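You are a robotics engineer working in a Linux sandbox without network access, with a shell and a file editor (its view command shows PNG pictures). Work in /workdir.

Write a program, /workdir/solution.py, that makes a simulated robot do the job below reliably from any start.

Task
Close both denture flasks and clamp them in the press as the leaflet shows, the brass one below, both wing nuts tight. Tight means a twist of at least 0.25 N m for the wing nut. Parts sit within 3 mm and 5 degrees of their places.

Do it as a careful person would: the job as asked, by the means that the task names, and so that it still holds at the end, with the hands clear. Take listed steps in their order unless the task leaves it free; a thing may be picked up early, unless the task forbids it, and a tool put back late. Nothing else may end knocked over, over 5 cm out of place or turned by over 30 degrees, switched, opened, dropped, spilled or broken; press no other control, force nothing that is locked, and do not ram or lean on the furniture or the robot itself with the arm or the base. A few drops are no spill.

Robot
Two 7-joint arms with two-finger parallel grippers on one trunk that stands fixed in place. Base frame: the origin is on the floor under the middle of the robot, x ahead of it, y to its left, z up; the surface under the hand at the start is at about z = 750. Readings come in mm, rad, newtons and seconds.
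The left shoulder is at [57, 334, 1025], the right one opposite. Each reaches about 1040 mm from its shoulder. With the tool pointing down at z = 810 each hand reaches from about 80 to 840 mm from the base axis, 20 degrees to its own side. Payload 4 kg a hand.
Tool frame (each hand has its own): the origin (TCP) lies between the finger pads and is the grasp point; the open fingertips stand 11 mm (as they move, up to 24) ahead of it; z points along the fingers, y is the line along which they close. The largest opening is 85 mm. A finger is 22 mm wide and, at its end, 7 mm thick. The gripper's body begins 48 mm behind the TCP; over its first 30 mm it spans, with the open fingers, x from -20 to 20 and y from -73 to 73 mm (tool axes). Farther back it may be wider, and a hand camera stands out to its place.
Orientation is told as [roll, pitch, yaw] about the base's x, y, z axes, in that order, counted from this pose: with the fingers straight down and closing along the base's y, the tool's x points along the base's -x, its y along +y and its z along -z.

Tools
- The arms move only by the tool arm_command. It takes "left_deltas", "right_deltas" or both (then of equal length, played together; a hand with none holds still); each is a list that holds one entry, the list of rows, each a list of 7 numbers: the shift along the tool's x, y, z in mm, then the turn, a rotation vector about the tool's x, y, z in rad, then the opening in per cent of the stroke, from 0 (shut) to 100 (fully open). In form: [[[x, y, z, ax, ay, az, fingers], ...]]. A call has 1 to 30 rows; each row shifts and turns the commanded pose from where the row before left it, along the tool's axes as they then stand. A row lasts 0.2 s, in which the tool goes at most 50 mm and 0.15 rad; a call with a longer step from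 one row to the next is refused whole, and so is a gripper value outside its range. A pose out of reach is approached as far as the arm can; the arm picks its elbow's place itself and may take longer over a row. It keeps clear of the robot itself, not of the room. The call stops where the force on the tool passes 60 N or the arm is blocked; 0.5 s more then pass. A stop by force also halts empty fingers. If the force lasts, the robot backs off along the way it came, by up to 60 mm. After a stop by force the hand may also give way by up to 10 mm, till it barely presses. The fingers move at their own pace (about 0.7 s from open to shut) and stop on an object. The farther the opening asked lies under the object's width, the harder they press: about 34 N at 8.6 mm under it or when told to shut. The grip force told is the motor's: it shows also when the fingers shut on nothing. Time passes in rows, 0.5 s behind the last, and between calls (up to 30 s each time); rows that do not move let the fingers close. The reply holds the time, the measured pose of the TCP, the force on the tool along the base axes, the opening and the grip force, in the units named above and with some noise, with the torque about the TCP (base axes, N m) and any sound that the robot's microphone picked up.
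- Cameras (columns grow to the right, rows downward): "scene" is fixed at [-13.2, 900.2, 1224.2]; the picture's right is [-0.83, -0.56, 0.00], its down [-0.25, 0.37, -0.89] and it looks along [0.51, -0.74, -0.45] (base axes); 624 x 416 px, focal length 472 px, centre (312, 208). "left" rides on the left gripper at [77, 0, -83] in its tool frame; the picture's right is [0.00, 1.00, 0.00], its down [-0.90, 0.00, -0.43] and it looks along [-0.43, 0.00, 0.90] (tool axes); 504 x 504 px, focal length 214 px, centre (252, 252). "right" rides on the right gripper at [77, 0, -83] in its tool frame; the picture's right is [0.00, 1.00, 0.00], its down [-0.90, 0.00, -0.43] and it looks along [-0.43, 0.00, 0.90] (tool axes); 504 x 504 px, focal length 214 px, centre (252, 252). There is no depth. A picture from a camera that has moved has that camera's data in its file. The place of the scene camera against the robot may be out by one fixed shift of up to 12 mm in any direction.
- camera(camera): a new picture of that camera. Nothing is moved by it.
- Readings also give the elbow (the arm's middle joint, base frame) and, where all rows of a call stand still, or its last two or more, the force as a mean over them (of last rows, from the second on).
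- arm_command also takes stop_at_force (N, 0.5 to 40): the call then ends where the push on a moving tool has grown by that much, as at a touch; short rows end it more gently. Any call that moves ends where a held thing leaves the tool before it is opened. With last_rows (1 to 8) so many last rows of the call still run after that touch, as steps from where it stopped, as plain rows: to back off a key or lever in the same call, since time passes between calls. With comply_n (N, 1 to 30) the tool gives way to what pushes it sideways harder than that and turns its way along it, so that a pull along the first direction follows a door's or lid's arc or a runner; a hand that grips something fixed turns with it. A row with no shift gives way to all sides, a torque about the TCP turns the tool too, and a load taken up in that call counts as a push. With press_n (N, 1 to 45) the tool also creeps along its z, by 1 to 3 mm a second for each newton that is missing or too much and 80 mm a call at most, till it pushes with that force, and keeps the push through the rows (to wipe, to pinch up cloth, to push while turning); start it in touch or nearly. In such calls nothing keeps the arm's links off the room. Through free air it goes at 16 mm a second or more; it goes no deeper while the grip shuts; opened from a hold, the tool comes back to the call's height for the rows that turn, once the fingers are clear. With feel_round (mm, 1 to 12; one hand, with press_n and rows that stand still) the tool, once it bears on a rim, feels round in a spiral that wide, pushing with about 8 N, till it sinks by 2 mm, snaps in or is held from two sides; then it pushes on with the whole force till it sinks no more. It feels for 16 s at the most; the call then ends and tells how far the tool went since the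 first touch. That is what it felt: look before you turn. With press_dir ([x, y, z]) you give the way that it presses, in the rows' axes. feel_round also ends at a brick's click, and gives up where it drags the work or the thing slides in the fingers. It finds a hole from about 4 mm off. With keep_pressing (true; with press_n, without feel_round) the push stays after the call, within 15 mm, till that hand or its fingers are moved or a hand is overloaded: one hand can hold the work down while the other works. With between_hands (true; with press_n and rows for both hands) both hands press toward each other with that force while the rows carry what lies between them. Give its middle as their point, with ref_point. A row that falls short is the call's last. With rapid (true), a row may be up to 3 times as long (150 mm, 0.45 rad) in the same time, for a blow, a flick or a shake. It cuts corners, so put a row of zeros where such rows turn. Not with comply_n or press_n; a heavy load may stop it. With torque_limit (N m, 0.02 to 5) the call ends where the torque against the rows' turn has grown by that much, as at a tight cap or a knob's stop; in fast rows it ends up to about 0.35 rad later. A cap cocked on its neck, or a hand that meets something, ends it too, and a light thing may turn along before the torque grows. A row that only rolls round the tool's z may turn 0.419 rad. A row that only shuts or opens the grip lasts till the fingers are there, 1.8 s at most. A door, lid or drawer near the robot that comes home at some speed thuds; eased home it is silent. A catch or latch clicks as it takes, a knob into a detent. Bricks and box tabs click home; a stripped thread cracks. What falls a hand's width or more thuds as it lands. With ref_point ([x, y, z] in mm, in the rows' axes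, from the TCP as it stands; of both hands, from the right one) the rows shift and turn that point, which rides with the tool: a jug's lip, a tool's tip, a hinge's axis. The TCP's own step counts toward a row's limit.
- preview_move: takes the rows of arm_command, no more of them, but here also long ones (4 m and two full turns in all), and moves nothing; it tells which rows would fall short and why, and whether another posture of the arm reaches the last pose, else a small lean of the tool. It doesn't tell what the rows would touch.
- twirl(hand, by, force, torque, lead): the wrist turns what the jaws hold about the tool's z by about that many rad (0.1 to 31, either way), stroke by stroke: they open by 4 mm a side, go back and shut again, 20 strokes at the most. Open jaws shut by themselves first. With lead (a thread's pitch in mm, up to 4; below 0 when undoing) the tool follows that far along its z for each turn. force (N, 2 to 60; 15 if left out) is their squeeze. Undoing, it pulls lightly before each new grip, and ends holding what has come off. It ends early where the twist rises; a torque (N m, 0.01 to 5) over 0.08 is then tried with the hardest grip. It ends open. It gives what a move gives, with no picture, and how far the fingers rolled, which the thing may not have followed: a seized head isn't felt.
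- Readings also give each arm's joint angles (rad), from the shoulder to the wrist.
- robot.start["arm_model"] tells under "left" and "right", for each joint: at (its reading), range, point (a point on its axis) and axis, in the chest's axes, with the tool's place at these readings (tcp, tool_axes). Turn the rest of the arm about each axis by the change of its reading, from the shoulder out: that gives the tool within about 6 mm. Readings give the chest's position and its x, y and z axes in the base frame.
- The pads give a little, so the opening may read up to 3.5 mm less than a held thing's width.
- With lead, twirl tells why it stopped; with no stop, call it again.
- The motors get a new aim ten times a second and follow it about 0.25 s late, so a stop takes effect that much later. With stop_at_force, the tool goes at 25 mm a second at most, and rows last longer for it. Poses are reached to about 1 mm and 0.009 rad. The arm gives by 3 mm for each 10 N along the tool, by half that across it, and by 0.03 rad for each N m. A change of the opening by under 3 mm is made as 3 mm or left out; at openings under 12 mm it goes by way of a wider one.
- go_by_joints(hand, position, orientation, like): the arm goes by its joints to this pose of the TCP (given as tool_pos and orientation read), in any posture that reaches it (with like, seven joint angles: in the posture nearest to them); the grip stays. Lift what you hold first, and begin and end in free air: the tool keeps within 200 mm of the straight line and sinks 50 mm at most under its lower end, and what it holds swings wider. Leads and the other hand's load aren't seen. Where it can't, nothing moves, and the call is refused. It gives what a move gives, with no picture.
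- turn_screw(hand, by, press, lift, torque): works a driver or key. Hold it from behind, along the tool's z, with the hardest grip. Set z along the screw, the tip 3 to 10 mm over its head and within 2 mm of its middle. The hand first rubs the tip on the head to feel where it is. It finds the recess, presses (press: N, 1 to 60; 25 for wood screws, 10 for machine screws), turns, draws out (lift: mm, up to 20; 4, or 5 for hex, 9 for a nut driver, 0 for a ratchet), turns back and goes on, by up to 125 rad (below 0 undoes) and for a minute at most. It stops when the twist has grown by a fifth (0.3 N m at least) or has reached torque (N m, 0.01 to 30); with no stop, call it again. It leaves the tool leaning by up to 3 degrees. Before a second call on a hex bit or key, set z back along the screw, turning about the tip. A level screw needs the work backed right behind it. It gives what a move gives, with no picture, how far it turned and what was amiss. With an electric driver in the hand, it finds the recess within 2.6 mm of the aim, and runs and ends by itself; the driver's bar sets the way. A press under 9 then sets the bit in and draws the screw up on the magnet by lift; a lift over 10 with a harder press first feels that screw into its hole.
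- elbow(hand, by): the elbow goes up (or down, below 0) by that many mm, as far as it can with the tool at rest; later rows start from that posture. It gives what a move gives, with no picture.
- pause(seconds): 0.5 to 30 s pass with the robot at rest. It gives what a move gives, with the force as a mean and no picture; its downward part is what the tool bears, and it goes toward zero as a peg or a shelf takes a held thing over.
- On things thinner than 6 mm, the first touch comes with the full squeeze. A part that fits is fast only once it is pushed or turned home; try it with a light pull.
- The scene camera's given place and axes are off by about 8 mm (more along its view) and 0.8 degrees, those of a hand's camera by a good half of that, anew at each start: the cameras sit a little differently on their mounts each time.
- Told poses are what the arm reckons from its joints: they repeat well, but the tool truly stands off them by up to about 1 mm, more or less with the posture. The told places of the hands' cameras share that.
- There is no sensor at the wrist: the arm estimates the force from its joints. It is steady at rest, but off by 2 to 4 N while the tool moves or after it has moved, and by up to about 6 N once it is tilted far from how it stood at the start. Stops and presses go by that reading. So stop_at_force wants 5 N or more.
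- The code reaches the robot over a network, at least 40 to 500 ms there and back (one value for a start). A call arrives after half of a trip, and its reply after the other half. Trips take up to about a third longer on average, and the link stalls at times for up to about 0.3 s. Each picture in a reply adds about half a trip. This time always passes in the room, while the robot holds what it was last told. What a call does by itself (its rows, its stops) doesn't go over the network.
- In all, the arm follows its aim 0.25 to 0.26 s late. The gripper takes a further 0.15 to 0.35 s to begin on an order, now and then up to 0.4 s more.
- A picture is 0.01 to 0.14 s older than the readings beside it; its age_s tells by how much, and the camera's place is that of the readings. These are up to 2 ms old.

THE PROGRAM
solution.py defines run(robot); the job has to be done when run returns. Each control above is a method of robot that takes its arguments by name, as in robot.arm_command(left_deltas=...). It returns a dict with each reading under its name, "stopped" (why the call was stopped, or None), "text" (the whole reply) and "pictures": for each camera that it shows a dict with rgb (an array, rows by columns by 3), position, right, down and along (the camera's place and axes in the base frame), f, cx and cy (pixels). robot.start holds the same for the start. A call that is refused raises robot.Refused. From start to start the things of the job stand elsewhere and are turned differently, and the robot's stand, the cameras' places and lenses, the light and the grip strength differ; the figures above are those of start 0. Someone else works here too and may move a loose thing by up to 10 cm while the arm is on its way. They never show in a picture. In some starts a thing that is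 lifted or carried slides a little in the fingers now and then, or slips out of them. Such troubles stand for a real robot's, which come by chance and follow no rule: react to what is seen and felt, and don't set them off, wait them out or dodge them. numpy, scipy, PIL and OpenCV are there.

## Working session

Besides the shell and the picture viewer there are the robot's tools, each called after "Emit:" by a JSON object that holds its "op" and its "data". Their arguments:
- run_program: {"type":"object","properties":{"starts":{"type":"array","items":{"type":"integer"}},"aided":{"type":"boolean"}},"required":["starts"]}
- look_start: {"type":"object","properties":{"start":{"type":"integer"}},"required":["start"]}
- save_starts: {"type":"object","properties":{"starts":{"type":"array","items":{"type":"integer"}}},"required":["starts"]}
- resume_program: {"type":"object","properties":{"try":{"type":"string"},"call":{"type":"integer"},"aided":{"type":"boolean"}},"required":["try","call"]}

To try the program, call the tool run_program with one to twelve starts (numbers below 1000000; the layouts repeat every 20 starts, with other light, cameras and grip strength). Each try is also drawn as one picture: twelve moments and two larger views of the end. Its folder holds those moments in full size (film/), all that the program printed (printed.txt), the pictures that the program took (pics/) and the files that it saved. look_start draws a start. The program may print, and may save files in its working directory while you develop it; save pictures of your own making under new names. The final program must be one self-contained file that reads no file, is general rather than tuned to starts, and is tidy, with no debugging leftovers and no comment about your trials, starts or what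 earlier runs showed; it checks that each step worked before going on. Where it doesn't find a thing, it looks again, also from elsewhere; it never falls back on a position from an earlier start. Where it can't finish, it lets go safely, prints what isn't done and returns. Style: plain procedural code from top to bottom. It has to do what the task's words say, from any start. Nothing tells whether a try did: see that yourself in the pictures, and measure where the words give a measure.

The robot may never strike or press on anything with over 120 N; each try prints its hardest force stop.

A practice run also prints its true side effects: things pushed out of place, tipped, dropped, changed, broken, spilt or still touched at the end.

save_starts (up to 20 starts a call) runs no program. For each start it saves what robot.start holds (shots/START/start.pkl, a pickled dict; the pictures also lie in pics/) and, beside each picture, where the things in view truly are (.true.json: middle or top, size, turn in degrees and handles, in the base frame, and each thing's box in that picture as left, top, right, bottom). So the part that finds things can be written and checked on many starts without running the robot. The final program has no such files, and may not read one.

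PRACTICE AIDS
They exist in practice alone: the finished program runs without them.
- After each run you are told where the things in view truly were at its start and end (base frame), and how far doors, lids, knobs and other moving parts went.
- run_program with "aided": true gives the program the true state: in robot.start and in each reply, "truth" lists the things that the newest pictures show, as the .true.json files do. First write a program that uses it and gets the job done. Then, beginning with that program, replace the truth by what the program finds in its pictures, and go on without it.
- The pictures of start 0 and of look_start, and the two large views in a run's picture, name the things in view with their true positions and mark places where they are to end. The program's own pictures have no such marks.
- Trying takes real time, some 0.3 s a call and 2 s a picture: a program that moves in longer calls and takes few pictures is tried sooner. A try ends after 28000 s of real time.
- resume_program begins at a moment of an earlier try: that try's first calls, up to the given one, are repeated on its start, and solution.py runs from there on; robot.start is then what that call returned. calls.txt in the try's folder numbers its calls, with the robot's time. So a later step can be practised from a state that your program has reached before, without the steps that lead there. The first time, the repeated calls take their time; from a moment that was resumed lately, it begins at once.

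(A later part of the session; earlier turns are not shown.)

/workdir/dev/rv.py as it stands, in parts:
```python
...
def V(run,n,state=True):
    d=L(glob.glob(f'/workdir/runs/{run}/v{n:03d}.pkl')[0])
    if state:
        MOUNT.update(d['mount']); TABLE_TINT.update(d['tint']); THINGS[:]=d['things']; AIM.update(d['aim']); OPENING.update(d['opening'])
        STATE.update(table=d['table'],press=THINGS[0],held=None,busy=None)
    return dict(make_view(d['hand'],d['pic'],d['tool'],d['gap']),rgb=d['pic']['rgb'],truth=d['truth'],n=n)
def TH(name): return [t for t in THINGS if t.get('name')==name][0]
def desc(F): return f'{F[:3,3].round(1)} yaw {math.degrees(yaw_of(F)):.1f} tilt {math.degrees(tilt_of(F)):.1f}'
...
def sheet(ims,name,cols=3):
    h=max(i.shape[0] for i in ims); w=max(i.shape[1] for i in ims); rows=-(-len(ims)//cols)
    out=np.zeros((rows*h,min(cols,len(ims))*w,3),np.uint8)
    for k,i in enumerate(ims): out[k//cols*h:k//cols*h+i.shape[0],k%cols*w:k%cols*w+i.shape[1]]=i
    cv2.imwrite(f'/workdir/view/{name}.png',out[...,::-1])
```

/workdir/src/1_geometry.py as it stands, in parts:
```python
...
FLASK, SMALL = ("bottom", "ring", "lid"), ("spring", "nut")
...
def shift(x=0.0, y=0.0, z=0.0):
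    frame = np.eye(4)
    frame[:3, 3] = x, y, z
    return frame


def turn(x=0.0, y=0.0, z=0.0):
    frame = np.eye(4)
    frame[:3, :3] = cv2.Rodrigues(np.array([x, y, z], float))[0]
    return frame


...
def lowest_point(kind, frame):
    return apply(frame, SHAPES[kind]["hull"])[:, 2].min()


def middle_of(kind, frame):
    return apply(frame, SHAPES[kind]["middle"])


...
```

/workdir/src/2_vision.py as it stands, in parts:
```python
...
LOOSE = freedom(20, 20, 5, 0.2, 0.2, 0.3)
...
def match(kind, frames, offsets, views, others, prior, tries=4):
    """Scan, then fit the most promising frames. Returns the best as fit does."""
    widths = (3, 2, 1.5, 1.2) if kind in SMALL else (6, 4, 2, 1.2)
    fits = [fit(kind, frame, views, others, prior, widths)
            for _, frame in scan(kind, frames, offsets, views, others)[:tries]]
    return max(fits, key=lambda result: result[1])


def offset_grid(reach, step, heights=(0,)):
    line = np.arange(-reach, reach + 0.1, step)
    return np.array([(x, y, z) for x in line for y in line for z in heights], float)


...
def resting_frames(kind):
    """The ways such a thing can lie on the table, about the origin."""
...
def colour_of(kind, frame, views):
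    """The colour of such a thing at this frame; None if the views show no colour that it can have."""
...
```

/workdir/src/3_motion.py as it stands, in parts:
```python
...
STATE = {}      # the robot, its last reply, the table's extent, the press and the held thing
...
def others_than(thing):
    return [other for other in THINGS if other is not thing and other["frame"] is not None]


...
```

Emit:
{"op": "run_program", "data": {"starts": [110,111,112,115,116,117,118,119], "aided": true}}

```text
start 110: the program ran to its end; ended at 1464 s after 655 calls; force stops 0; side effects: none; picture: runs/052_start110/film.png
truly, at the start (base frame, mm): flask press middle [482.0, 51.0, 843.0], turned -92.0 degrees; brass flask bottom middle [284.0, 428.0, 778.0], turned -103.0 degrees; brass flask ring middle [514.0, 450.0, 773.0], turned -13.0 degrees; brass flask lid middle [476.0, 252.0, 766.0], turned 158.0 degrees; alloy flask bottom middle [299.0, -98.0, 778.0], turned 82.0 degrees; alloy flask ring middle [492.0, -156.0, 775.0], turned -94.0 degrees; alloy flask lid middle [545.0, -364.0, 766.0], turned 14.0 degrees; pressure bar middle [350.0, -372.0, 762.0], turned -143.0 degrees; press spring middle [344.0, 231.0, 769.0], turned -141.0 degrees; press spring middle [320.0, 142.0, 761.0], turned -102.0 degrees; wing nut middle [297.0, 203.0, 771.0], turned 81.0 degrees; wing nut middle [346.0, 7.0, 763.0], turned 21.0 degrees; left flask board middle [373.0, 317.0, 760.0], turned -90.0 degrees; right flask board middle [404.0, -220.0, 758.0], turned -94.0 degrees; flask press leaflet middle [697.0, 74.0, 883.0], turned -92.0 degrees
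truly, at the end (base frame, mm): flask press middle [482.0, 50.0, 843.0], turned -92.0 degrees; brass flask bottom middle [482.0, 50.0, 786.0], turned -92.0 degrees; brass flask ring middle [481.0, 50.0, 807.0], turned -91.0 degrees; brass flask lid middle [481.0, 50.0, 826.0], turned -91.0 degrees; alloy flask bottom middle [480.0, 50.0, 848.0], turned -91.0 degrees; alloy flask ring middle [481.0, 50.0, 869.0], turned 88.0 degrees; alloy flask lid middle [481.0, 50.0, 888.0], turned 88.0 degrees; pressure bar middle [483.0, 50.0, 896.0], turned -92.0 degrees; press spring middle [480.0, -16.0, 912.0], turned -163.0 degrees; press spring middle [485.0, 116.0, 913.0], turned -132.0 degrees; wing nut middle [484.0, 116.0, 937.0], turned 116.0 degrees; wing nut middle [480.0, -16.0, 936.0], turned -35.0 degrees; right flask board middle [404.0, -220.0, 758.0], turned -94.0 degrees; left flask board middle [373.0, 317.0, 760.0], turned -90.0 degrees
brass ring: it has slipped out of the fingers
alloy ring: it has slipped out of the fingers
bar: it has slipped out of the fingers
bar: the grip missed
first spring: it has slipped out of the fingers
second spring: it has slipped out of the fingers
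second nut: it has slipped out of the fingers
Both flasks are clamped in the press and both nuts are tight.

start 111: the program ran to its end; ended at 1589 s after 682 calls; force stops 0; side effects: none; picture: runs/052_start111/film.png
truly, at the start (base frame, mm): flask press middle [442.0, 113.0, 843.0], turned -102.0 degrees; brass flask bottom middle [321.0, 537.0, 778.0], turned -56.0 degrees; brass flask ring middle [525.0, 519.0, 775.0], turned 167.0 degrees; brass flask lid middle [481.0, 310.0, 766.0], turned 2.0 degrees; alloy flask bottom middle [312.0, -107.0, 778.0], turned -95.0 degrees; alloy flask ring middle [477.0, -102.0, 775.0], turned -123.0 degrees; alloy flask lid middle [484.0, -338.0, 765.0], turned 10.0 degrees; pressure bar middle [334.0, -296.0, 772.0], turned 55.0 degrees; press spring middle [319.0, 196.0, 761.0], turned 176.0 degrees; press spring middle [314.0, 52.0, 761.0], turned -150.0 degrees; wing nut middle [384.0, 347.0, 771.0], turned -147.0 degrees; wing nut middle [291.0, 135.0, 763.0], turned 68.0 degrees; right flask board middle [395.0, -196.0, 758.0], turned -81.0 degrees; left flask board middle [392.0, 413.0, 760.0], turned -90.0 degrees; flask press leaflet middle [733.0, 111.0, 883.0], turned -80.0 degrees
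truly, at the end (base frame, mm): flask press middle [442.0, 113.0, 843.0], turned -102.0 degrees; brass flask bottom middle [442.0, 114.0, 786.0], turned -102.0 degrees; brass flask ring middle [442.0, 114.0, 807.0], turned -102.0 degrees; brass flask lid middle [442.0, 114.0, 826.0], turned 78.0 degrees; alloy flask bottom middle [442.0, 113.0, 848.0], turned -102.0 degrees; alloy flask ring middle [442.0, 113.0, 869.0], turned 78.0 degrees; alloy flask lid middle [443.0, 112.0, 888.0], turned 78.0 degrees; pressure bar middle [443.0, 113.0, 896.0], turned 78.0 degrees; press spring middle [430.0, 48.0, 913.0], turned -89.0 degrees; press spring middle [455.0, 177.0, 913.0], turned -148.0 degrees; wing nut middle [456.0, 178.0, 937.0], turned -169.0 degrees; wing nut middle [429.0, 49.0, 937.0], turned 13.0 degrees; left flask board middle [392.0, 413.0, 760.0], turned -90.0 degrees; right flask board middle [395.0, -196.0, 758.0], turned -81.0 degrees
brass bottom: it has slipped out of the fingers
brass bottom: it has slipped out of the fingers
brass ring: it has slipped out of the fingers
brass lid: it has slipped out of the fingers
brass lid: it has slipped out of the fingers
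alloy bottom: it has slipped out of the fingers
alloy ring: it has slipped out of the fingers
bar: it has slipped out of the fingers
first spring: it has slipped out of the fingers
second spring: it has slipped out of the fingers
first nut: it has slipped out of the fingers
Both flasks are clamped in the press and both nuts are tight.

start 112: the program ran to its end; ended at 745 s after 295 calls; force stops 0; side effects: none; picture: runs/052_start112/film.png
truly, at the start (base frame, mm): flask press middle [492.0, 59.0, 843.0], turned -87.0 degrees; brass flask bottom middle [311.0, 209.0, 778.0], turned 140.0 degrees; brass flask ring middle [601.0, 434.0, 775.0], turned 53.0 degrees; brass flask lid middle [529.0, 299.0, 766.0], turned 87.0 degrees; alloy flask bottom middle [289.0, -157.0, 777.0], turned -150.0 degrees; alloy flask ring middle [308.0, 49.0, 767.0], turned -4.0 degrees; alloy flask lid middle [585.0, -121.0, 766.0], turned -5.0 degrees; pressure bar middle [615.0, -365.0, 763.0], turned 84.0 degrees; press spring middle [471.0, 523.0, 761.0], turned -67.0 degrees; press spring middle [388.0, -29.0, 761.0], turned -76.0 degrees; wing nut middle [408.0, 549.0, 763.0], turned 159.0 degrees; wing nut middle [628.0, 136.0, 763.0], turned -133.0 degrees; right flask board middle [464.0, -221.0, 758.0], turned -86.0 degrees; left flask board middle [455.0, 340.0, 760.0], turned -90.0 degrees; flask press leaflet middle [792.0, 66.0, 883.0], turned -86.0 degrees
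truly, at the end (base frame, mm): flask press middle [492.0, 59.0, 843.0], turned -87.0 degrees; brass flask bottom middle [492.0, 58.0, 786.0], turned -87.0 degrees; brass flask ring middle [493.0, 58.0, 807.0], turned 93.0 degrees; brass flask lid middle [493.0, 59.0, 826.0], turned 93.0 degrees; alloy flask bottom middle [494.0, 59.0, 848.0], turned -87.0 degrees; alloy flask ring middle [426.0, 60.0, 822.0], turned -93.0 degrees; alloy flask lid middle [585.0, -121.0, 766.0], turned -5.0 degrees; pressure bar middle [615.0, -365.0, 763.0], turned 84.0 degrees; press spring middle [471.0, 523.0, 761.0], turned -67.0 degrees; press spring middle [388.0, -29.0, 761.0], turned -76.0 degrees; wing nut middle [408.0, 549.0, 763.0], turned 159.0 degrees; wing nut middle [628.0, 136.0, 763.0], turned -133.0 degrees; left flask board middle [455.0, 340.0, 760.0], turned -90.0 degrees; right flask board middle [464.0, -221.0, 758.0], turned -86.0 degrees
brass bottom: it has slipped out of the fingers
brass ring: it has slipped out of the fingers
brass lid: it has slipped out of the fingers
alloy bottom: it has slipped out of the fingers
alloy ring: it has slipped out of the fingers
Stopped: the alloy ring was not found. Not done: alloy ring, alloy lid, bar, first spring, second spring, first nut, second nut, tightening

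start 115: the program ran to its end; ended at 527 s after 174 calls; force stops 0; side effects: none; picture: runs/052_start115/film.png
truly, at the start (base frame, mm): flask press middle [585.0, 22.0, 843.0], turned -100.0 degrees; brass flask bottom middle [419.0, 284.0, 778.0], turned -88.0 degrees; brass flask ring middle [638.0, 337.0, 775.0], turned -95.0 degrees; brass flask lid middle [603.0, 205.0, 766.0], turned 80.0 degrees; alloy flask bottom middle [352.0, -108.0, 777.0], turned -34.0 degrees; alloy flask ring middle [576.0, -193.0, 775.0], turned -91.0 degrees; alloy flask lid middle [595.0, -413.0, 765.0], turned 149.0 degrees; pressure bar middle [434.0, -358.0, 771.0], turned 134.0 degrees; press spring middle [393.0, 0.0, 761.0], turned -130.0 degrees; press spring middle [403.0, 451.0, 760.0], turned 5.0 degrees; wing nut middle [375.0, 90.0, 763.0], turned 65.0 degrees; wing nut middle [323.0, 249.0, 763.0], turned -90.0 degrees; left flask board middle [505.0, 290.0, 760.0], turned -90.0 degrees; right flask board middle [491.0, -262.0, 758.0], turned -91.0 degrees; flask press leaflet middle [817.0, 26.0, 883.0], turned -87.0 degrees
truly, at the end (base frame, mm): flask press middle [585.0, 22.0, 843.0], turned -100.0 degrees; brass flask bottom middle [585.0, 22.0, 786.0], turned -100.0 degrees; brass flask ring middle [542.0, 30.0, 799.0], turned -103.0 degrees; brass flask lid middle [603.0, 205.0, 766.0], turned 80.0 degrees; alloy flask bottom middle [352.0, -108.0, 777.0], turned -34.0 degrees; alloy flask ring middle [576.0, -193.0, 775.0], turned -91.0 degrees; alloy flask lid middle [595.0, -413.0, 765.0], turned 149.0 degrees; pressure bar middle [434.0, -358.0, 771.0], turned 134.0 degrees; press spring middle [393.0, 0.0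, 761.0], turned -130.0 degrees; press spring middle [403.0, 451.0, 760.0], turned 5.0 degrees; wing nut middle [375.0, 90.0, 763.0], turned 65.0 degrees; wing nut middle [323.0, 249.0, 763.0], turned -90.0 degrees; right flask board middle [491.0, -262.0, 758.0], turned -91.0 degrees; left flask board middle [505.0, 290.0, 760.0], turned -90.0 degrees
brass bottom: it has slipped out of the fingers
brass ring: it has slipped out of the fingers
Stopped: the brass ring was not found. Not done: brass ring, brass lid, alloy bottom, alloy ring, alloy lid, bar, first spring, second spring, first nut, second nut, tightening

start 116: the program ran to its end; ended at 1153 s after 498 calls; force stops 0; side effects: none; picture: runs/052_start116/film.png
truly, at the start (base frame, mm): flask press middle [489.0, 108.0, 843.0], turned -100.0 degrees; brass flask bottom middle [373.0, 443.0, 778.0], turned -100.0 degrees; brass flask ring middle [518.0, 485.0, 775.0], turned -14.0 degrees; brass flask lid middle [455.0, 322.0, 766.0], turned 89.0 degrees; alloy flask bottom middle [295.0, -1.0, 776.0], turned 141.0 degrees; alloy flask ring middle [521.0, -59.0, 775.0], turned 93.0 degrees; alloy flask lid middle [413.0, -213.0, 766.0], turned 162.0 degrees; pressure bar middle [274.0, -231.0, 768.0], turned -89.0 degrees; press spring middle [300.0, 175.0, 761.0], turned -120.0 degrees; press spring middle [382.0, 591.0, 761.0], turned -92.0 degrees; wing nut middle [198.0, 434.0, 763.0], turned -40.0 degrees; wing nut middle [368.0, 137.0, 763.0], turned 96.0 degrees; left flask board middle [405.0, 390.0, 760.0], turned -90.0 degrees; right flask board middle [405.0, -160.0, 758.0], turned -90.0 degrees; flask press leaflet middle [727.0, 115.0, 883.0], turned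 -91.0 degrees
truly, at the end (base frame, mm): flask press middle [489.0, 108.0, 843.0], turned -100.0 degrees; brass flask bottom middle [489.0, 109.0, 786.0], turned -100.0 degrees; brass flask ring middle [490.0, 109.0, 807.0], turned -100.0 degrees; brass flask lid middle [489.0, 109.0, 826.0], turned 81.0 degrees; alloy flask bottom middle [489.0, 109.0, 848.0], turned -100.0 degrees; alloy flask ring middle [489.0, 109.0, 869.0], turned 80.0 degrees; alloy flask lid middle [489.0, 109.0, 888.0], turned 80.0 degrees; pressure bar middle [489.0, 108.0, 896.0], turned 80.0 degrees; press spring middle [500.0, 173.0, 913.0], turned -121.0 degrees; press spring middle [428.0, 45.0, 777.0], turned -106.0 degrees; wing nut middle [198.0, 434.0, 763.0], turned -40.0 degrees; wing nut middle [412.0, 152.0, 763.0], turned 124.0 degrees; left flask board middle [405.0, 390.0, 760.0], turned -90.0 degrees; right flask board middle [405.0, -160.0, 758.0], turned -90.0 degrees
brass ring: it has slipped out of the fingers
brass lid: it has slipped out of the fingers
alloy bottom: it has slipped out of the fingers
alloy ring: it has slipped out of the fingers
alloy lid: it has slipped out of the fingers
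alloy lid: the fingers met something
bar: it has slipped out of the fingers
first spring: it has slipped out of the fingers
second spring: it has slipped out of the fingers
Stopped: the second spring was not found. Not done: second spring, first nut, second nut, tightening

start 117: the program ran to its end; ended at 1623 s after 750 calls; force stops 0; side effects: none; picture: runs/052_start117/film.png
truly, at the start (base frame, mm): flask press middle [458.0, 117.0, 843.0], turned -102.0 degrees; brass flask bottom middle [406.0, 564.0, 777.0], turned -68.0 degrees; brass flask ring middle [587.0, 490.0, 773.0], turned -68.0 degrees; brass flask lid middle [282.0, 180.0, 758.0], turned 13.0 degrees; alloy flask bottom middle [276.0, -31.0, 778.0], turned 70.0 degrees; alloy flask ring middle [536.0, -112.0, 775.0], turned -178.0 degrees; alloy flask lid middle [490.0, -305.0, 765.0], turned 135.0 degrees; pressure bar middle [422.0, -78.0, 764.0], turned 67.0 degrees; press spring middle [502.0, 351.0, 769.0], turned -152.0 degrees; press spring middle [318.0, 438.0, 769.0], turned -107.0 degrees; wing nut middle [305.0, 79.0, 763.0], turned -176.0 degrees; wing nut middle [244.0, 389.0, 771.0], turned -148.0 degrees; right flask board middle [407.0, -148.0, 758.0], turned -95.0 degrees; left flask board middle [401.0, 419.0, 760.0], turned -90.0 degrees; flask press leaflet middle [719.0, 118.0, 883.0], turned -90.0 degrees
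truly, at the end (base frame, mm): flask press middle [458.0, 117.0, 843.0], turned -102.0 degrees; brass flask bottom middle [458.0, 117.0, 786.0], turned -102.0 degrees; brass flask ring middle [458.0, 117.0, 807.0], turned -103.0 degrees; brass flask lid middle [458.0, 117.0, 826.0], turned -103.0 degrees; alloy flask bottom middle [458.0, 117.0, 848.0], turned -102.0 degrees; alloy flask ring middle [459.0, 117.0, 869.0], turned -102.0 degrees; alloy flask lid middle [458.0, 117.0, 888.0], turned 78.0 degrees; pressure bar middle [458.0, 118.0, 896.0], turned 78.0 degrees; press spring middle [472.0, 182.0, 913.0], turned -165.0 degrees; press spring middle [444.0, 53.0, 913.0], turned -43.0 degrees; wing nut middle [471.0, 182.0, 937.0], turned 126.0 degrees; wing nut middle [444.0, 53.0, 937.0], turned -166.0 degrees; left flask board middle [401.0, 419.0, 760.0], turned -90.0 degrees; right flask board middle [407.0, -148.0, 758.0], turned -95.0 degrees; flask press leaflet middle [719.0, 118.0, 883.0], turned -90.0 degrees
brass bottom: it has slipped out of the fingers
brass ring: it has slipped out of the fingers
brass lid: it has slipped out of the fingers
brass lid: it has slipped out of the fingers
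alloy bottom: it has slipped out of the fingers
alloy bottom: it has slipped out of the fingers
alloy ring: it has slipped out of the fingers
bar: it has slipped out of the fingers
first spring: it does not lie right
second spring: it has slipped out of the fingers
first nut: it has slipped out of the fingers
first nut: it has shifted in the fingers
first nut: it has slipped out of the fingers
first nut: it has slipped out of the fingers
Both flasks are clamped in the press and both nuts are tight.

start 118: the program ran to its end; ended at 1458 s after 636 calls; force stops 0; side effects: none; picture: runs/052_start118/film.png
truly, at the start (base frame, mm): flask press middle [477.0, 53.0, 843.0], turned -114.0 degrees; brass flask bottom middle [288.0, 438.0, 778.0], turned 13.0 degrees; brass flask ring middle [467.0, 461.0, 775.0], turned -13.0 degrees; brass flask lid middle [479.0, 260.0, 766.0], turned -9.0 degrees; alloy flask bottom middle [301.0, -196.0, 778.0], turned 74.0 degrees; alloy flask ring middle [505.0, -160.0, 775.0], turned 12.0 degrees; alloy flask lid middle [559.0, -317.0, 765.0], turned -50.0 degrees; pressure bar middle [398.0, -368.0, 763.0], turned 48.0 degrees; press spring middle [400.0, 286.0, 769.0], turned 132.0 degrees; press spring middle [273.0, 56.0, 761.0], turned -114.0 degrees; wing nut middle [338.0, 57.0, 763.0], turned -107.0 degrees; wing nut middle [300.0, 204.0, 760.0], turned -10.0 degrees; right flask board middle [390.0, -224.0, 758.0], turned -90.0 degrees; left flask board middle [408.0, 358.0, 760.0], turned -95.0 degrees; flask press leaflet middle [740.0, 31.0, 883.0], turned -97.0 degrees
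truly, at the end (base frame, mm): flask press middle [477.0, 53.0, 843.0], turned -114.0 degrees; brass flask bottom middle [478.0, 53.0, 786.0], turned -114.0 degrees; brass flask ring middle [478.0, 53.0, 807.0], turned 66.0 degrees; brass flask lid middle [478.0, 53.0, 826.0], turned 66.0 degrees; alloy flask bottom middle [477.0, 53.0, 848.0], turned -114.0 degrees; alloy flask ring middle [477.0, 53.0, 869.0], turned 66.0 degrees; alloy flask lid middle [478.0, 53.0, 888.0], turned -114.0 degrees; pressure bar middle [478.0, 52.0, 896.0], turned 66.0 degrees; press spring middle [504.0, 113.0, 913.0], turned 142.0 degrees; press spring middle [450.0, -7.0, 912.0], turned -130.0 degrees; wing nut middle [505.0, 113.0, 937.0], turned -105.0 degrees; wing nut middle [450.0, -7.0, 936.0], turned -128.0 degrees; left flask board middle [408.0, 358.0, 760.0], turned -95.0 degrees; right flask board middle [390.0, -224.0, 758.0], turned -90.0 degrees
brass bottom: it has slipped out of the fingers
brass ring: it has slipped out of the fingers
alloy ring: it has slipped out of the fingers
first spring: it has slipped out of the fingers
second spring: it has slipped out of the fingers
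first nut: it has slipped out of the fingers
second nut: it has slipped out of the fingers
second nut: it has turned in the fingers
second nut: it has slipped out of the fingers
Both flasks are clamped in the press and both nuts are tight.

start 119: the program ran to its end; ended at 1390 s after 650 calls; force stops 0; side effects: none; picture: runs/052_start119/film.png
truly, at the start (base frame, mm): flask press middle [591.0, 62.0, 843.0], turned -77.0 degrees; brass flask bottom middle [458.0, 528.0, 775.0], turned 127.0 degrees; brass flask ring middle [616.0, 535.0, 773.0], turned -17.0 degrees; brass flask lid middle [430.0, 127.0, 758.0], turned 170.0 degrees; alloy flask bottom middle [445.0, -162.0, 778.0], turned 30.0 degrees; alloy flask ring middle [633.0, -142.0, 775.0], turned -53.0 degrees; alloy flask lid middle [695.0, -303.0, 766.0], turned 46.0 degrees; pressure bar middle [431.0, -363.0, 764.0], turned -62.0 degrees; press spring middle [372.0, 413.0, 761.0], turned 103.0 degrees; press spring middle [462.0, -29.0, 761.0], turned 126.0 degrees; wing nut middle [667.0, 286.0, 771.0], turned 105.0 degrees; wing nut middle [552.0, 235.0, 771.0], turned -99.0 degrees; right flask board middle [563.0, -234.0, 758.0], turned -88.0 degrees; left flask board middle [567.0, 368.0, 760.0], turned -88.0 degrees
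truly, at the end (base frame, mm): flask press middle [591.0, 62.0, 843.0], turned -77.0 degrees; brass flask bottom middle [591.0, 62.0, 786.0], turned -77.0 degrees; brass flask ring middle [591.0, 62.0, 807.0], turned 104.0 degrees; brass flask lid middle [591.0, 62.0, 826.0], turned -77.0 degrees; alloy flask bottom middle [591.0, 61.0, 848.0], turned -76.0 degrees; alloy flask ring middle [591.0, 61.0, 869.0], turned -77.0 degrees; alloy flask lid middle [591.0, 61.0, 888.0], turned 103.0 degrees; pressure bar middle [591.0, 62.0, 896.0], turned -77.0 degrees; press spring middle [606.0, -3.0, 913.0], turned 114.0 degrees; press spring middle [576.0, 126.0, 913.0], turned 130.0 degrees; wing nut middle [606.0, -2.0, 937.0], turned 100.0 degrees; wing nut middle [576.0, 126.0, 937.0], turned -165.0 degrees; left flask board middle [567.0, 368.0, 760.0], turned -88.0 degrees; right flask board middle [563.0, -234.0, 758.0], turned -88.0 degrees
brass ring: it has slipped out of the fingers
alloy bottom: it has slipped out of the fingers
alloy ring: it has slipped out of the fingers
alloy lid: it has slipped out of the fingers
bar: it has slipped out of the fingers
first nut: it has slipped out of the fingers
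second nut: it has slipped out of the fingers
second nut: it has slipped out of the fingers
Both flasks are clamped in the press and both nuts are tight.
```

```bash
cd /workdir; grep -h DROP runs/052*/log.txt | wc -l; grep -H "DROP.*\(ring\|bottom\|lid\|bar\)" runs/052*/log.txt | sed 's/runs.052_start//; s/.log.txt:.* DROP//; s/\[.*rel//' | tr '\n' ';' | cut -c1-3500; echo; grep "DROP" runs/052_start116/log.txt | tail -2; cat > /tmp/t.py <<'E'
exec(open('/workdir/dev/rv.py').read())
import re
ims=[]
for r,nm in (('051_start106','alloy ring'),('052_start112','alloy ring'),('052_start115','brass ring'),('052_start116','second spring')):
    ns=[int(x) for x in re.findall(r'inspect == %s v(\d+) FAIL'%nm,open(f'runs/{r}/log.txt').read())]
    print(r,ns); v=V(r,ns[0]); q=[q for q in v['truth'] if q['name'].split()[-1]==nm.split()[-1]]; print(q)
    ims+=[V(r,ns[0]-1)['rgb'][20:380,72:432],v['rgb'][20:380,72:432]]
sheet(ims,'a',4)
E
python3 /tmp/t.py
```

```text
50
110 brass ring  [-144. -120.   70.] ([416.0, 242.0, 782.0], 6);110 alloy ring  [   0. -140.  130.] ([350.0, -3.0, 767.0], 0);110 bar  [  0.   1. 203.] ([457.0, 55.0, 896.0], 0);110 first spring  [-57. -94. 136.] ([347.0, 115.0, 761.0], 0);110 second spring  [  74. -105.  119.] ([335.0, -36.0, 760.0], 90);111 brass bottom  [  1.  -1. 123.] ([367.0, 124.0, 787.0], 17);111 brass ring  [-295.  -23.   70.] ([516.0, 479.0, 775.0], 0);111 brass lid  [  5. -41. 205.] ([300.0, 105.0, 765.0], 10);111 alloy bottom  [  1.  -0. 124.] ([442.0, 114.0, 786.0], 0);111 alloy ring  [  -1. -141.  127.] ([302.0, 74.0, 767.0], 0);111 bar  [  1.  -0. 204.] ([415.0, 121.0, 896.0], 0);111 first spring  [  31. -164.   66.] ([292.0, 69.0, 761.0], 0);111 second spring  [  18. -169.   66.] ([300.0, 162.0, 760.0], 90);112 brass bottom  [-132.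 -158.   67.] ([315.0, 185.0, 777.0], 6);112 brass ring  [-273.   81.   70.] ([571.0, 388.0, 775.0], 0);112 brass lid  [-178.   48.  173.] ([584.0, 287.0, 766.0], 0);112 alloy bottom  [ -5. -68. 125.] ([371.0, 50.0, 792.0], 22);112 alloy ring  [  3. -20. 141.] ([493.0, 58.0, 807.0], 0);115 brass bottom  [  1. -11. 140.] ([499.0, 36.0, 785.0], 14);115 brass ring  [ 1. -5. 85.] ([542.0, 30.0, 799.0], 34);116 brass ring  [  3. -38.  94.] ([369.0, 130.0, 787.0], 20);116 brass lid  [  0.  -1. 205.] ([490.0, 109.0, 826.0], 0);116 alloy bottom  [  52. -146.   74.] ([351.0, 76.0, 770.0], 0);116 alloy ring  [ -0.  -0. 144.] ([490.0, 109.0, 807.0], 0);116 alloy lid  [ -5. -89. 151.] ([354.0, 122.0, 758.0], 0);116 bar  [ 152. -116.   98.] ([356.0, -13.0, 763.0], 9);116 first spring  [ -65. -140.   81.] ([335.0, 165.0, 761.0], 0);116 second spring  [ 67.  -6. 206.] ([428.0, 45.0, 777.0], 0);117 brass bottom  [ -0.  -1. 121.] ([432.0, 114.0, 791.0], 6);117 brass ring  [-135. -132.   78.] ([414.0, 305.0, 775.0], 0);117 brass lid  [ -4. -92. 180.] ([329.0, 152.0, 758.0], 0);117 alloy bottom  [  84. -134.   67.] ([301.0, 44.0, 790.0], 11);117 alloy ring  [155.  23.  70.] ([499.0, -77.0, 775.0], 0);117 second spring  [  74. -108.  118.] ([340.0, 149.0, 760.0], 90);118 brass bottom  [-113. -165.   67.] ([376.0, 218.0, 780.0], 15);118 brass ring  [-174. -139.   69.] ([424.0, 267.0, 786.0], 1);118 alloy ring  [128. -63.  96.] ([443.0, -82.0, 775.0], 8);118 first spring  [ -65. -126.  103.] ([393.0, 198.0, 761.0], 0);118 second spring  [ 71. -56. 182.] ([375.0, 25.0, 760.0], 90);119 brass ring  [  7. -66.  93.] ([462.0, 27.0, 767.0], 0);119 alloy bottom  [   6. -140.   82.] ([463.0, 1.0, 782.0], 18);119 alloy ring  [ -0.  -0. 144.] ([591.0, 62.0, 807.0], 0);119 alloy lid  [290.  -4. 140.] ([684.0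, -279.0, 766.0], 0);119 bar  [ 111. -135.   61.] ([491.0, -161.0, 764.0], 0);

[881] DROP first spring [362. 197. 831.] rel [ -65. -140.   81.] ([335.0, 165.0, 761.0], 0)
[958] DROP second spring [471.  44. 956.] rel [ 67.  -6. 206.] ([428.0, 45.0, 777.0], 0)
051_start106 [51, 53, 55, 64, 73, 82]
[{'name': 'brass flask ring', 'centre': [583.0, 104.0, 807.0], 'size': [88.0, 124.0, 34.0], 'yaw': 83.0, 'tilt': 0, 'foot_top_z': [790.0, 825.0]}, {'name': 'alloy flask ring', 'centre': [579.0, 173.0, 827.0], 'size': [88.0, 124.0, 34.0], 'yaw': -9.0, 'tilt': 63, 'foot_top_z': [753.0, 902.0]}]
052_start112 [74, 76, 78, 87, 96, 105]
[{'name': 'brass flask ring', 'centre': [493.0, 58.0, 807.0], 'size': [88.0, 124.0, 34.0], 'yaw': 93.0, 'tilt': 0, 'foot_top_z': [790.0, 824.0]}, {'name': 'alloy flask ring', 'centre': [424.0, 60.0, 823.0], 'size': [88.0, 124.0, 34.0], 'yaw': -94.0, 'tilt': 75, 'foot_top_z': [753.0, 892.0]}]
052_start115 [34, 36, 38, 47, 56, 65]
[{'name': 'brass flask ring', 'centre': [542.0, 30.0, 799.0], 'size': [88.0, 124.0, 34.0], 'yaw': -103.0, 'tilt': 34, 'foot_top_z': [749.0, 850.0]}, {'name': 'alloy flask ring', 'centre': [576.0, -193.0, 775.0], 'size': [88.0, 124.0, 34.0], 'yaw': -91.0, 'tilt': 0, 'foot_top_z': [758.0, 792.0]}]
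052_start116 [134, 136, 138, 147, 156, 165]
[{'name': 'press spring', 'centre': [500.0, 173.0, 913.0], 'size': [21.0, 21.0, 22.0], 'yaw': -121.0, 'tilt': 0, 'foot_top_z': [902.0, 924.0]}, {'name': 'press spring', 'centre': [428.0, 45.0, 777.0], 'size': [21.0, 21.0, 22.0], 'yaw': -106.0, 'tilt': 0, 'foot_top_z': [766.0, 788.0]}]
```

View /workdir/view/a.png

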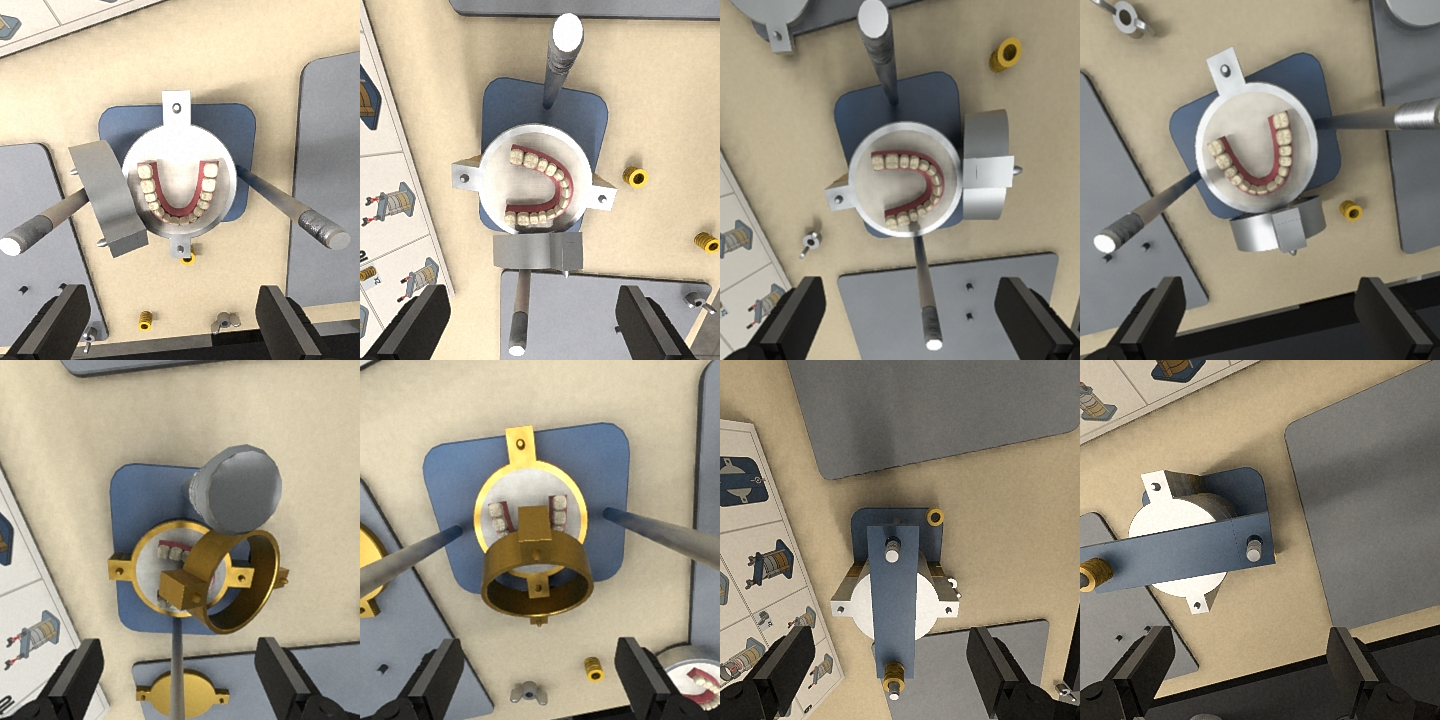

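```bash
cd /workdir; cat dev/resume.py dev/callno.sh /tmp/c.py /tmp/e.py; cat > /tmp/t.py <<'E'
exec(open('/workdir/dev/rv.py').read())
def fallen_frames(kind):
    if kind in SMALL:
        return [[shift(*spot) @ frame for frame in resting_frames(kind)] for spot in offset_grid(84, 28) if norm(spot) > 45]
    twists = np.arange(-2, 3) * 0.15
    groups = [[turn(z=a) @ turn(x=tilt) @ turn(z=b) for a in twists for b in twists] for tilt in np.arange(0.3, 1.6, 0.12)]
    return [[shift(0, -60 - middle_of(kind, f)[1], -lowest_point(kind, f)) @ f for f in g] for g in groups]
for r,nm,ns in (('052_start112','alloy ring',(73,74,77)),('052_start115','brass ring',(33,34,37)),('052_start116','second spring',(133,134,137))):
    vs=[V(r,n) for n in ns]; t=TH(nm); k=t['kind']; P=STATE['press']['frame']; o=others_than(t); t0=time.time()
    fits=[match(k,[P@f for f in g],offset_grid(14,2,(0,16)) if k in SMALL else offset_grid(30,3,(0,16)),vs,o,LOOSE) for g in fallen_frames(k)]
    fits.sort(key=lambda f:-f[1]); print(r,time.time()-t0)
    for F,s in fits[:6]: print('  ',round(s,2),middle_of(k,F).round(),desc(F),colour_of(k,F,vs))
E
python3 /tmp/t.py
```

```text
def _restore(robot, run, n, held=None, hand=None):
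    d = _pk.load(open(f"/workdir/runs/{run}/v{n:03d}.pkl", "rb"))
    MOUNT.update(d["mount"]); TABLE_TINT.update(d["tint"]); THINGS[:] = d["things"]; AIM.update(d["aim"]); OPENING.update(d["opening"])
    for t in THINGS: t["tried"] = []; t["troubles"] = 0
    STATE.update(robot=robot, reply=robot.start, table=d["table"], press=THINGS[0], held=None, stale=False, busy=hand)
    if held: STATE["held"] = [t for t in THINGS if t.get("name") == held][0]
    _H["truth"] = d["truth"]; _H["score"] = _H["mscore"] = 0
def _st(hand, label=""):
    look(hand); r = STATE["reply"]
    ts = [(t["name"].split()[-1][:3], t["centre"], t["yaw"], t["tilt"]) for t in _H["truth"] if t["name"] in ("flask press", "pressure bar") or "nut" in t["name"] and t["centre"][2] > 850]
    _log(label, "tcp", np.array(r[hand + "_tool_pos"]), f"yaw{AIM[hand][3]:.2f}", "F", r[hand + "_wrist_force"], "Mz", r[hand + "_moment"][2], "gap", r[hand + "_finger_gap"], *ts)
#!/bin/bash
grep -n camera /workdir/runs/$1/calls.txt | sed -n "$2p" | cut -c1-120
_CASES = [("044_start55", 93), ("044_start73", 50), ("044_start75", 115)]; _UPTO = 11
_COUNT = 1
def run(robot):
    tp = np.array(robot.start["left_tool_pos"] + robot.start["right_tool_pos"])
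    best = None
    for r, n in _CASES:
        d = _pk.load(open(f"/workdir/runs/{r}/v{n:03d}.pkl", "rb"))
        e = abs(d["time"] - robot.start["time_s"]) + norm(np.r_[d["aim"]["left"][:3], d["aim"]["right"][:3]] - tp)
        if best is None or e < best[0]: best = e, r, n
    _restore(robot, *best[1:])
    parts = [t for t in THINGS if "place" in t]
    try:
        for t in parts[:_UPTO]:
            if not t["done"]: install(t); _H["k"] = _H.get("k", 0) + 1
            if _H.get("k", 0) >= _COUNT: break
        if _UPTO > 11: clamp(parts[:-3:-1])
    except (Trouble, NotFound) as e: print(e)
    rest("left"); rest("right")
052_start112 19.127313137054443
   0.58 [489.  59. 824.] [487.2  59.4 810.3] yaw -85.5 tilt 8.4 grey
   0.49 [428.  59. 822.] [441.2  59.  818.8] yaw -93.4 tilt 75.1 grey
   0.49 [484.  76. 794.] [491.   79.  782.6] yaw -89.9 tilt 31.9 grey
   0.47 [428.  59. 822.] [441.2  59.  818.7] yaw -93.4 tilt 75.2 grey
   0.42 [425.  59. 823.] [438.   59.2 818. ] yaw -93.6 tilt 70.4 grey
   0.41 [487.  63. 818.] [492.3  64.7 804.7] yaw -87.8 tilt 23.7 grey
052_start115 18.087037324905396
   0.66 [543.  30. 796.] [550.6  28.6 784.8] yaw -103.3 tilt 34.3 brass
   0.66 [543.  30. 796.] [550.6  28.6 784.8] yaw -103.3 tilt 34.3 brass
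   0.66 [543.  30. 796.] [550.6  28.7 784.8] yaw -103.3 tilt 34.3 brass
   0.65 [543.  30. 796.] [550.6  28.6 784.8] yaw -103.3 tilt 34.3 brass
   0.3 [552.  23. 804.] [558.   23.8 791.2] yaw -98.8 tilt 24.3 brass
   0.29 [545.  65. 803.] [555.6  59.9 796. ] yaw -112.3 tilt 58.8 brass
052_start116 9.48974871635437
   0.81 [463.  71. 776.] [473.5  68.7 775.4] yaw -100.4 tilt 85.9 None
   0.8 [478.  60. 776.] [488.6  57.9 775.1] yaw -101.2 tilt 84.1 None
   0.74 [545. 106. 778.] [535.2 110.8 777.6] yaw 62.6 tilt 89.6 None
   0.73 [457.  43. 760.] [458.3  53.6 761. ] yaw -9.0 tilt 94.3 None
   0.73 [457.  43. 759.] [458.9  53.5 759.6] yaw -9.1 tilt 93.9 None
   0.72 [538.  83. 758.] [527.4  85.3 756.7] yaw 80.4 tilt 85.8 None
```

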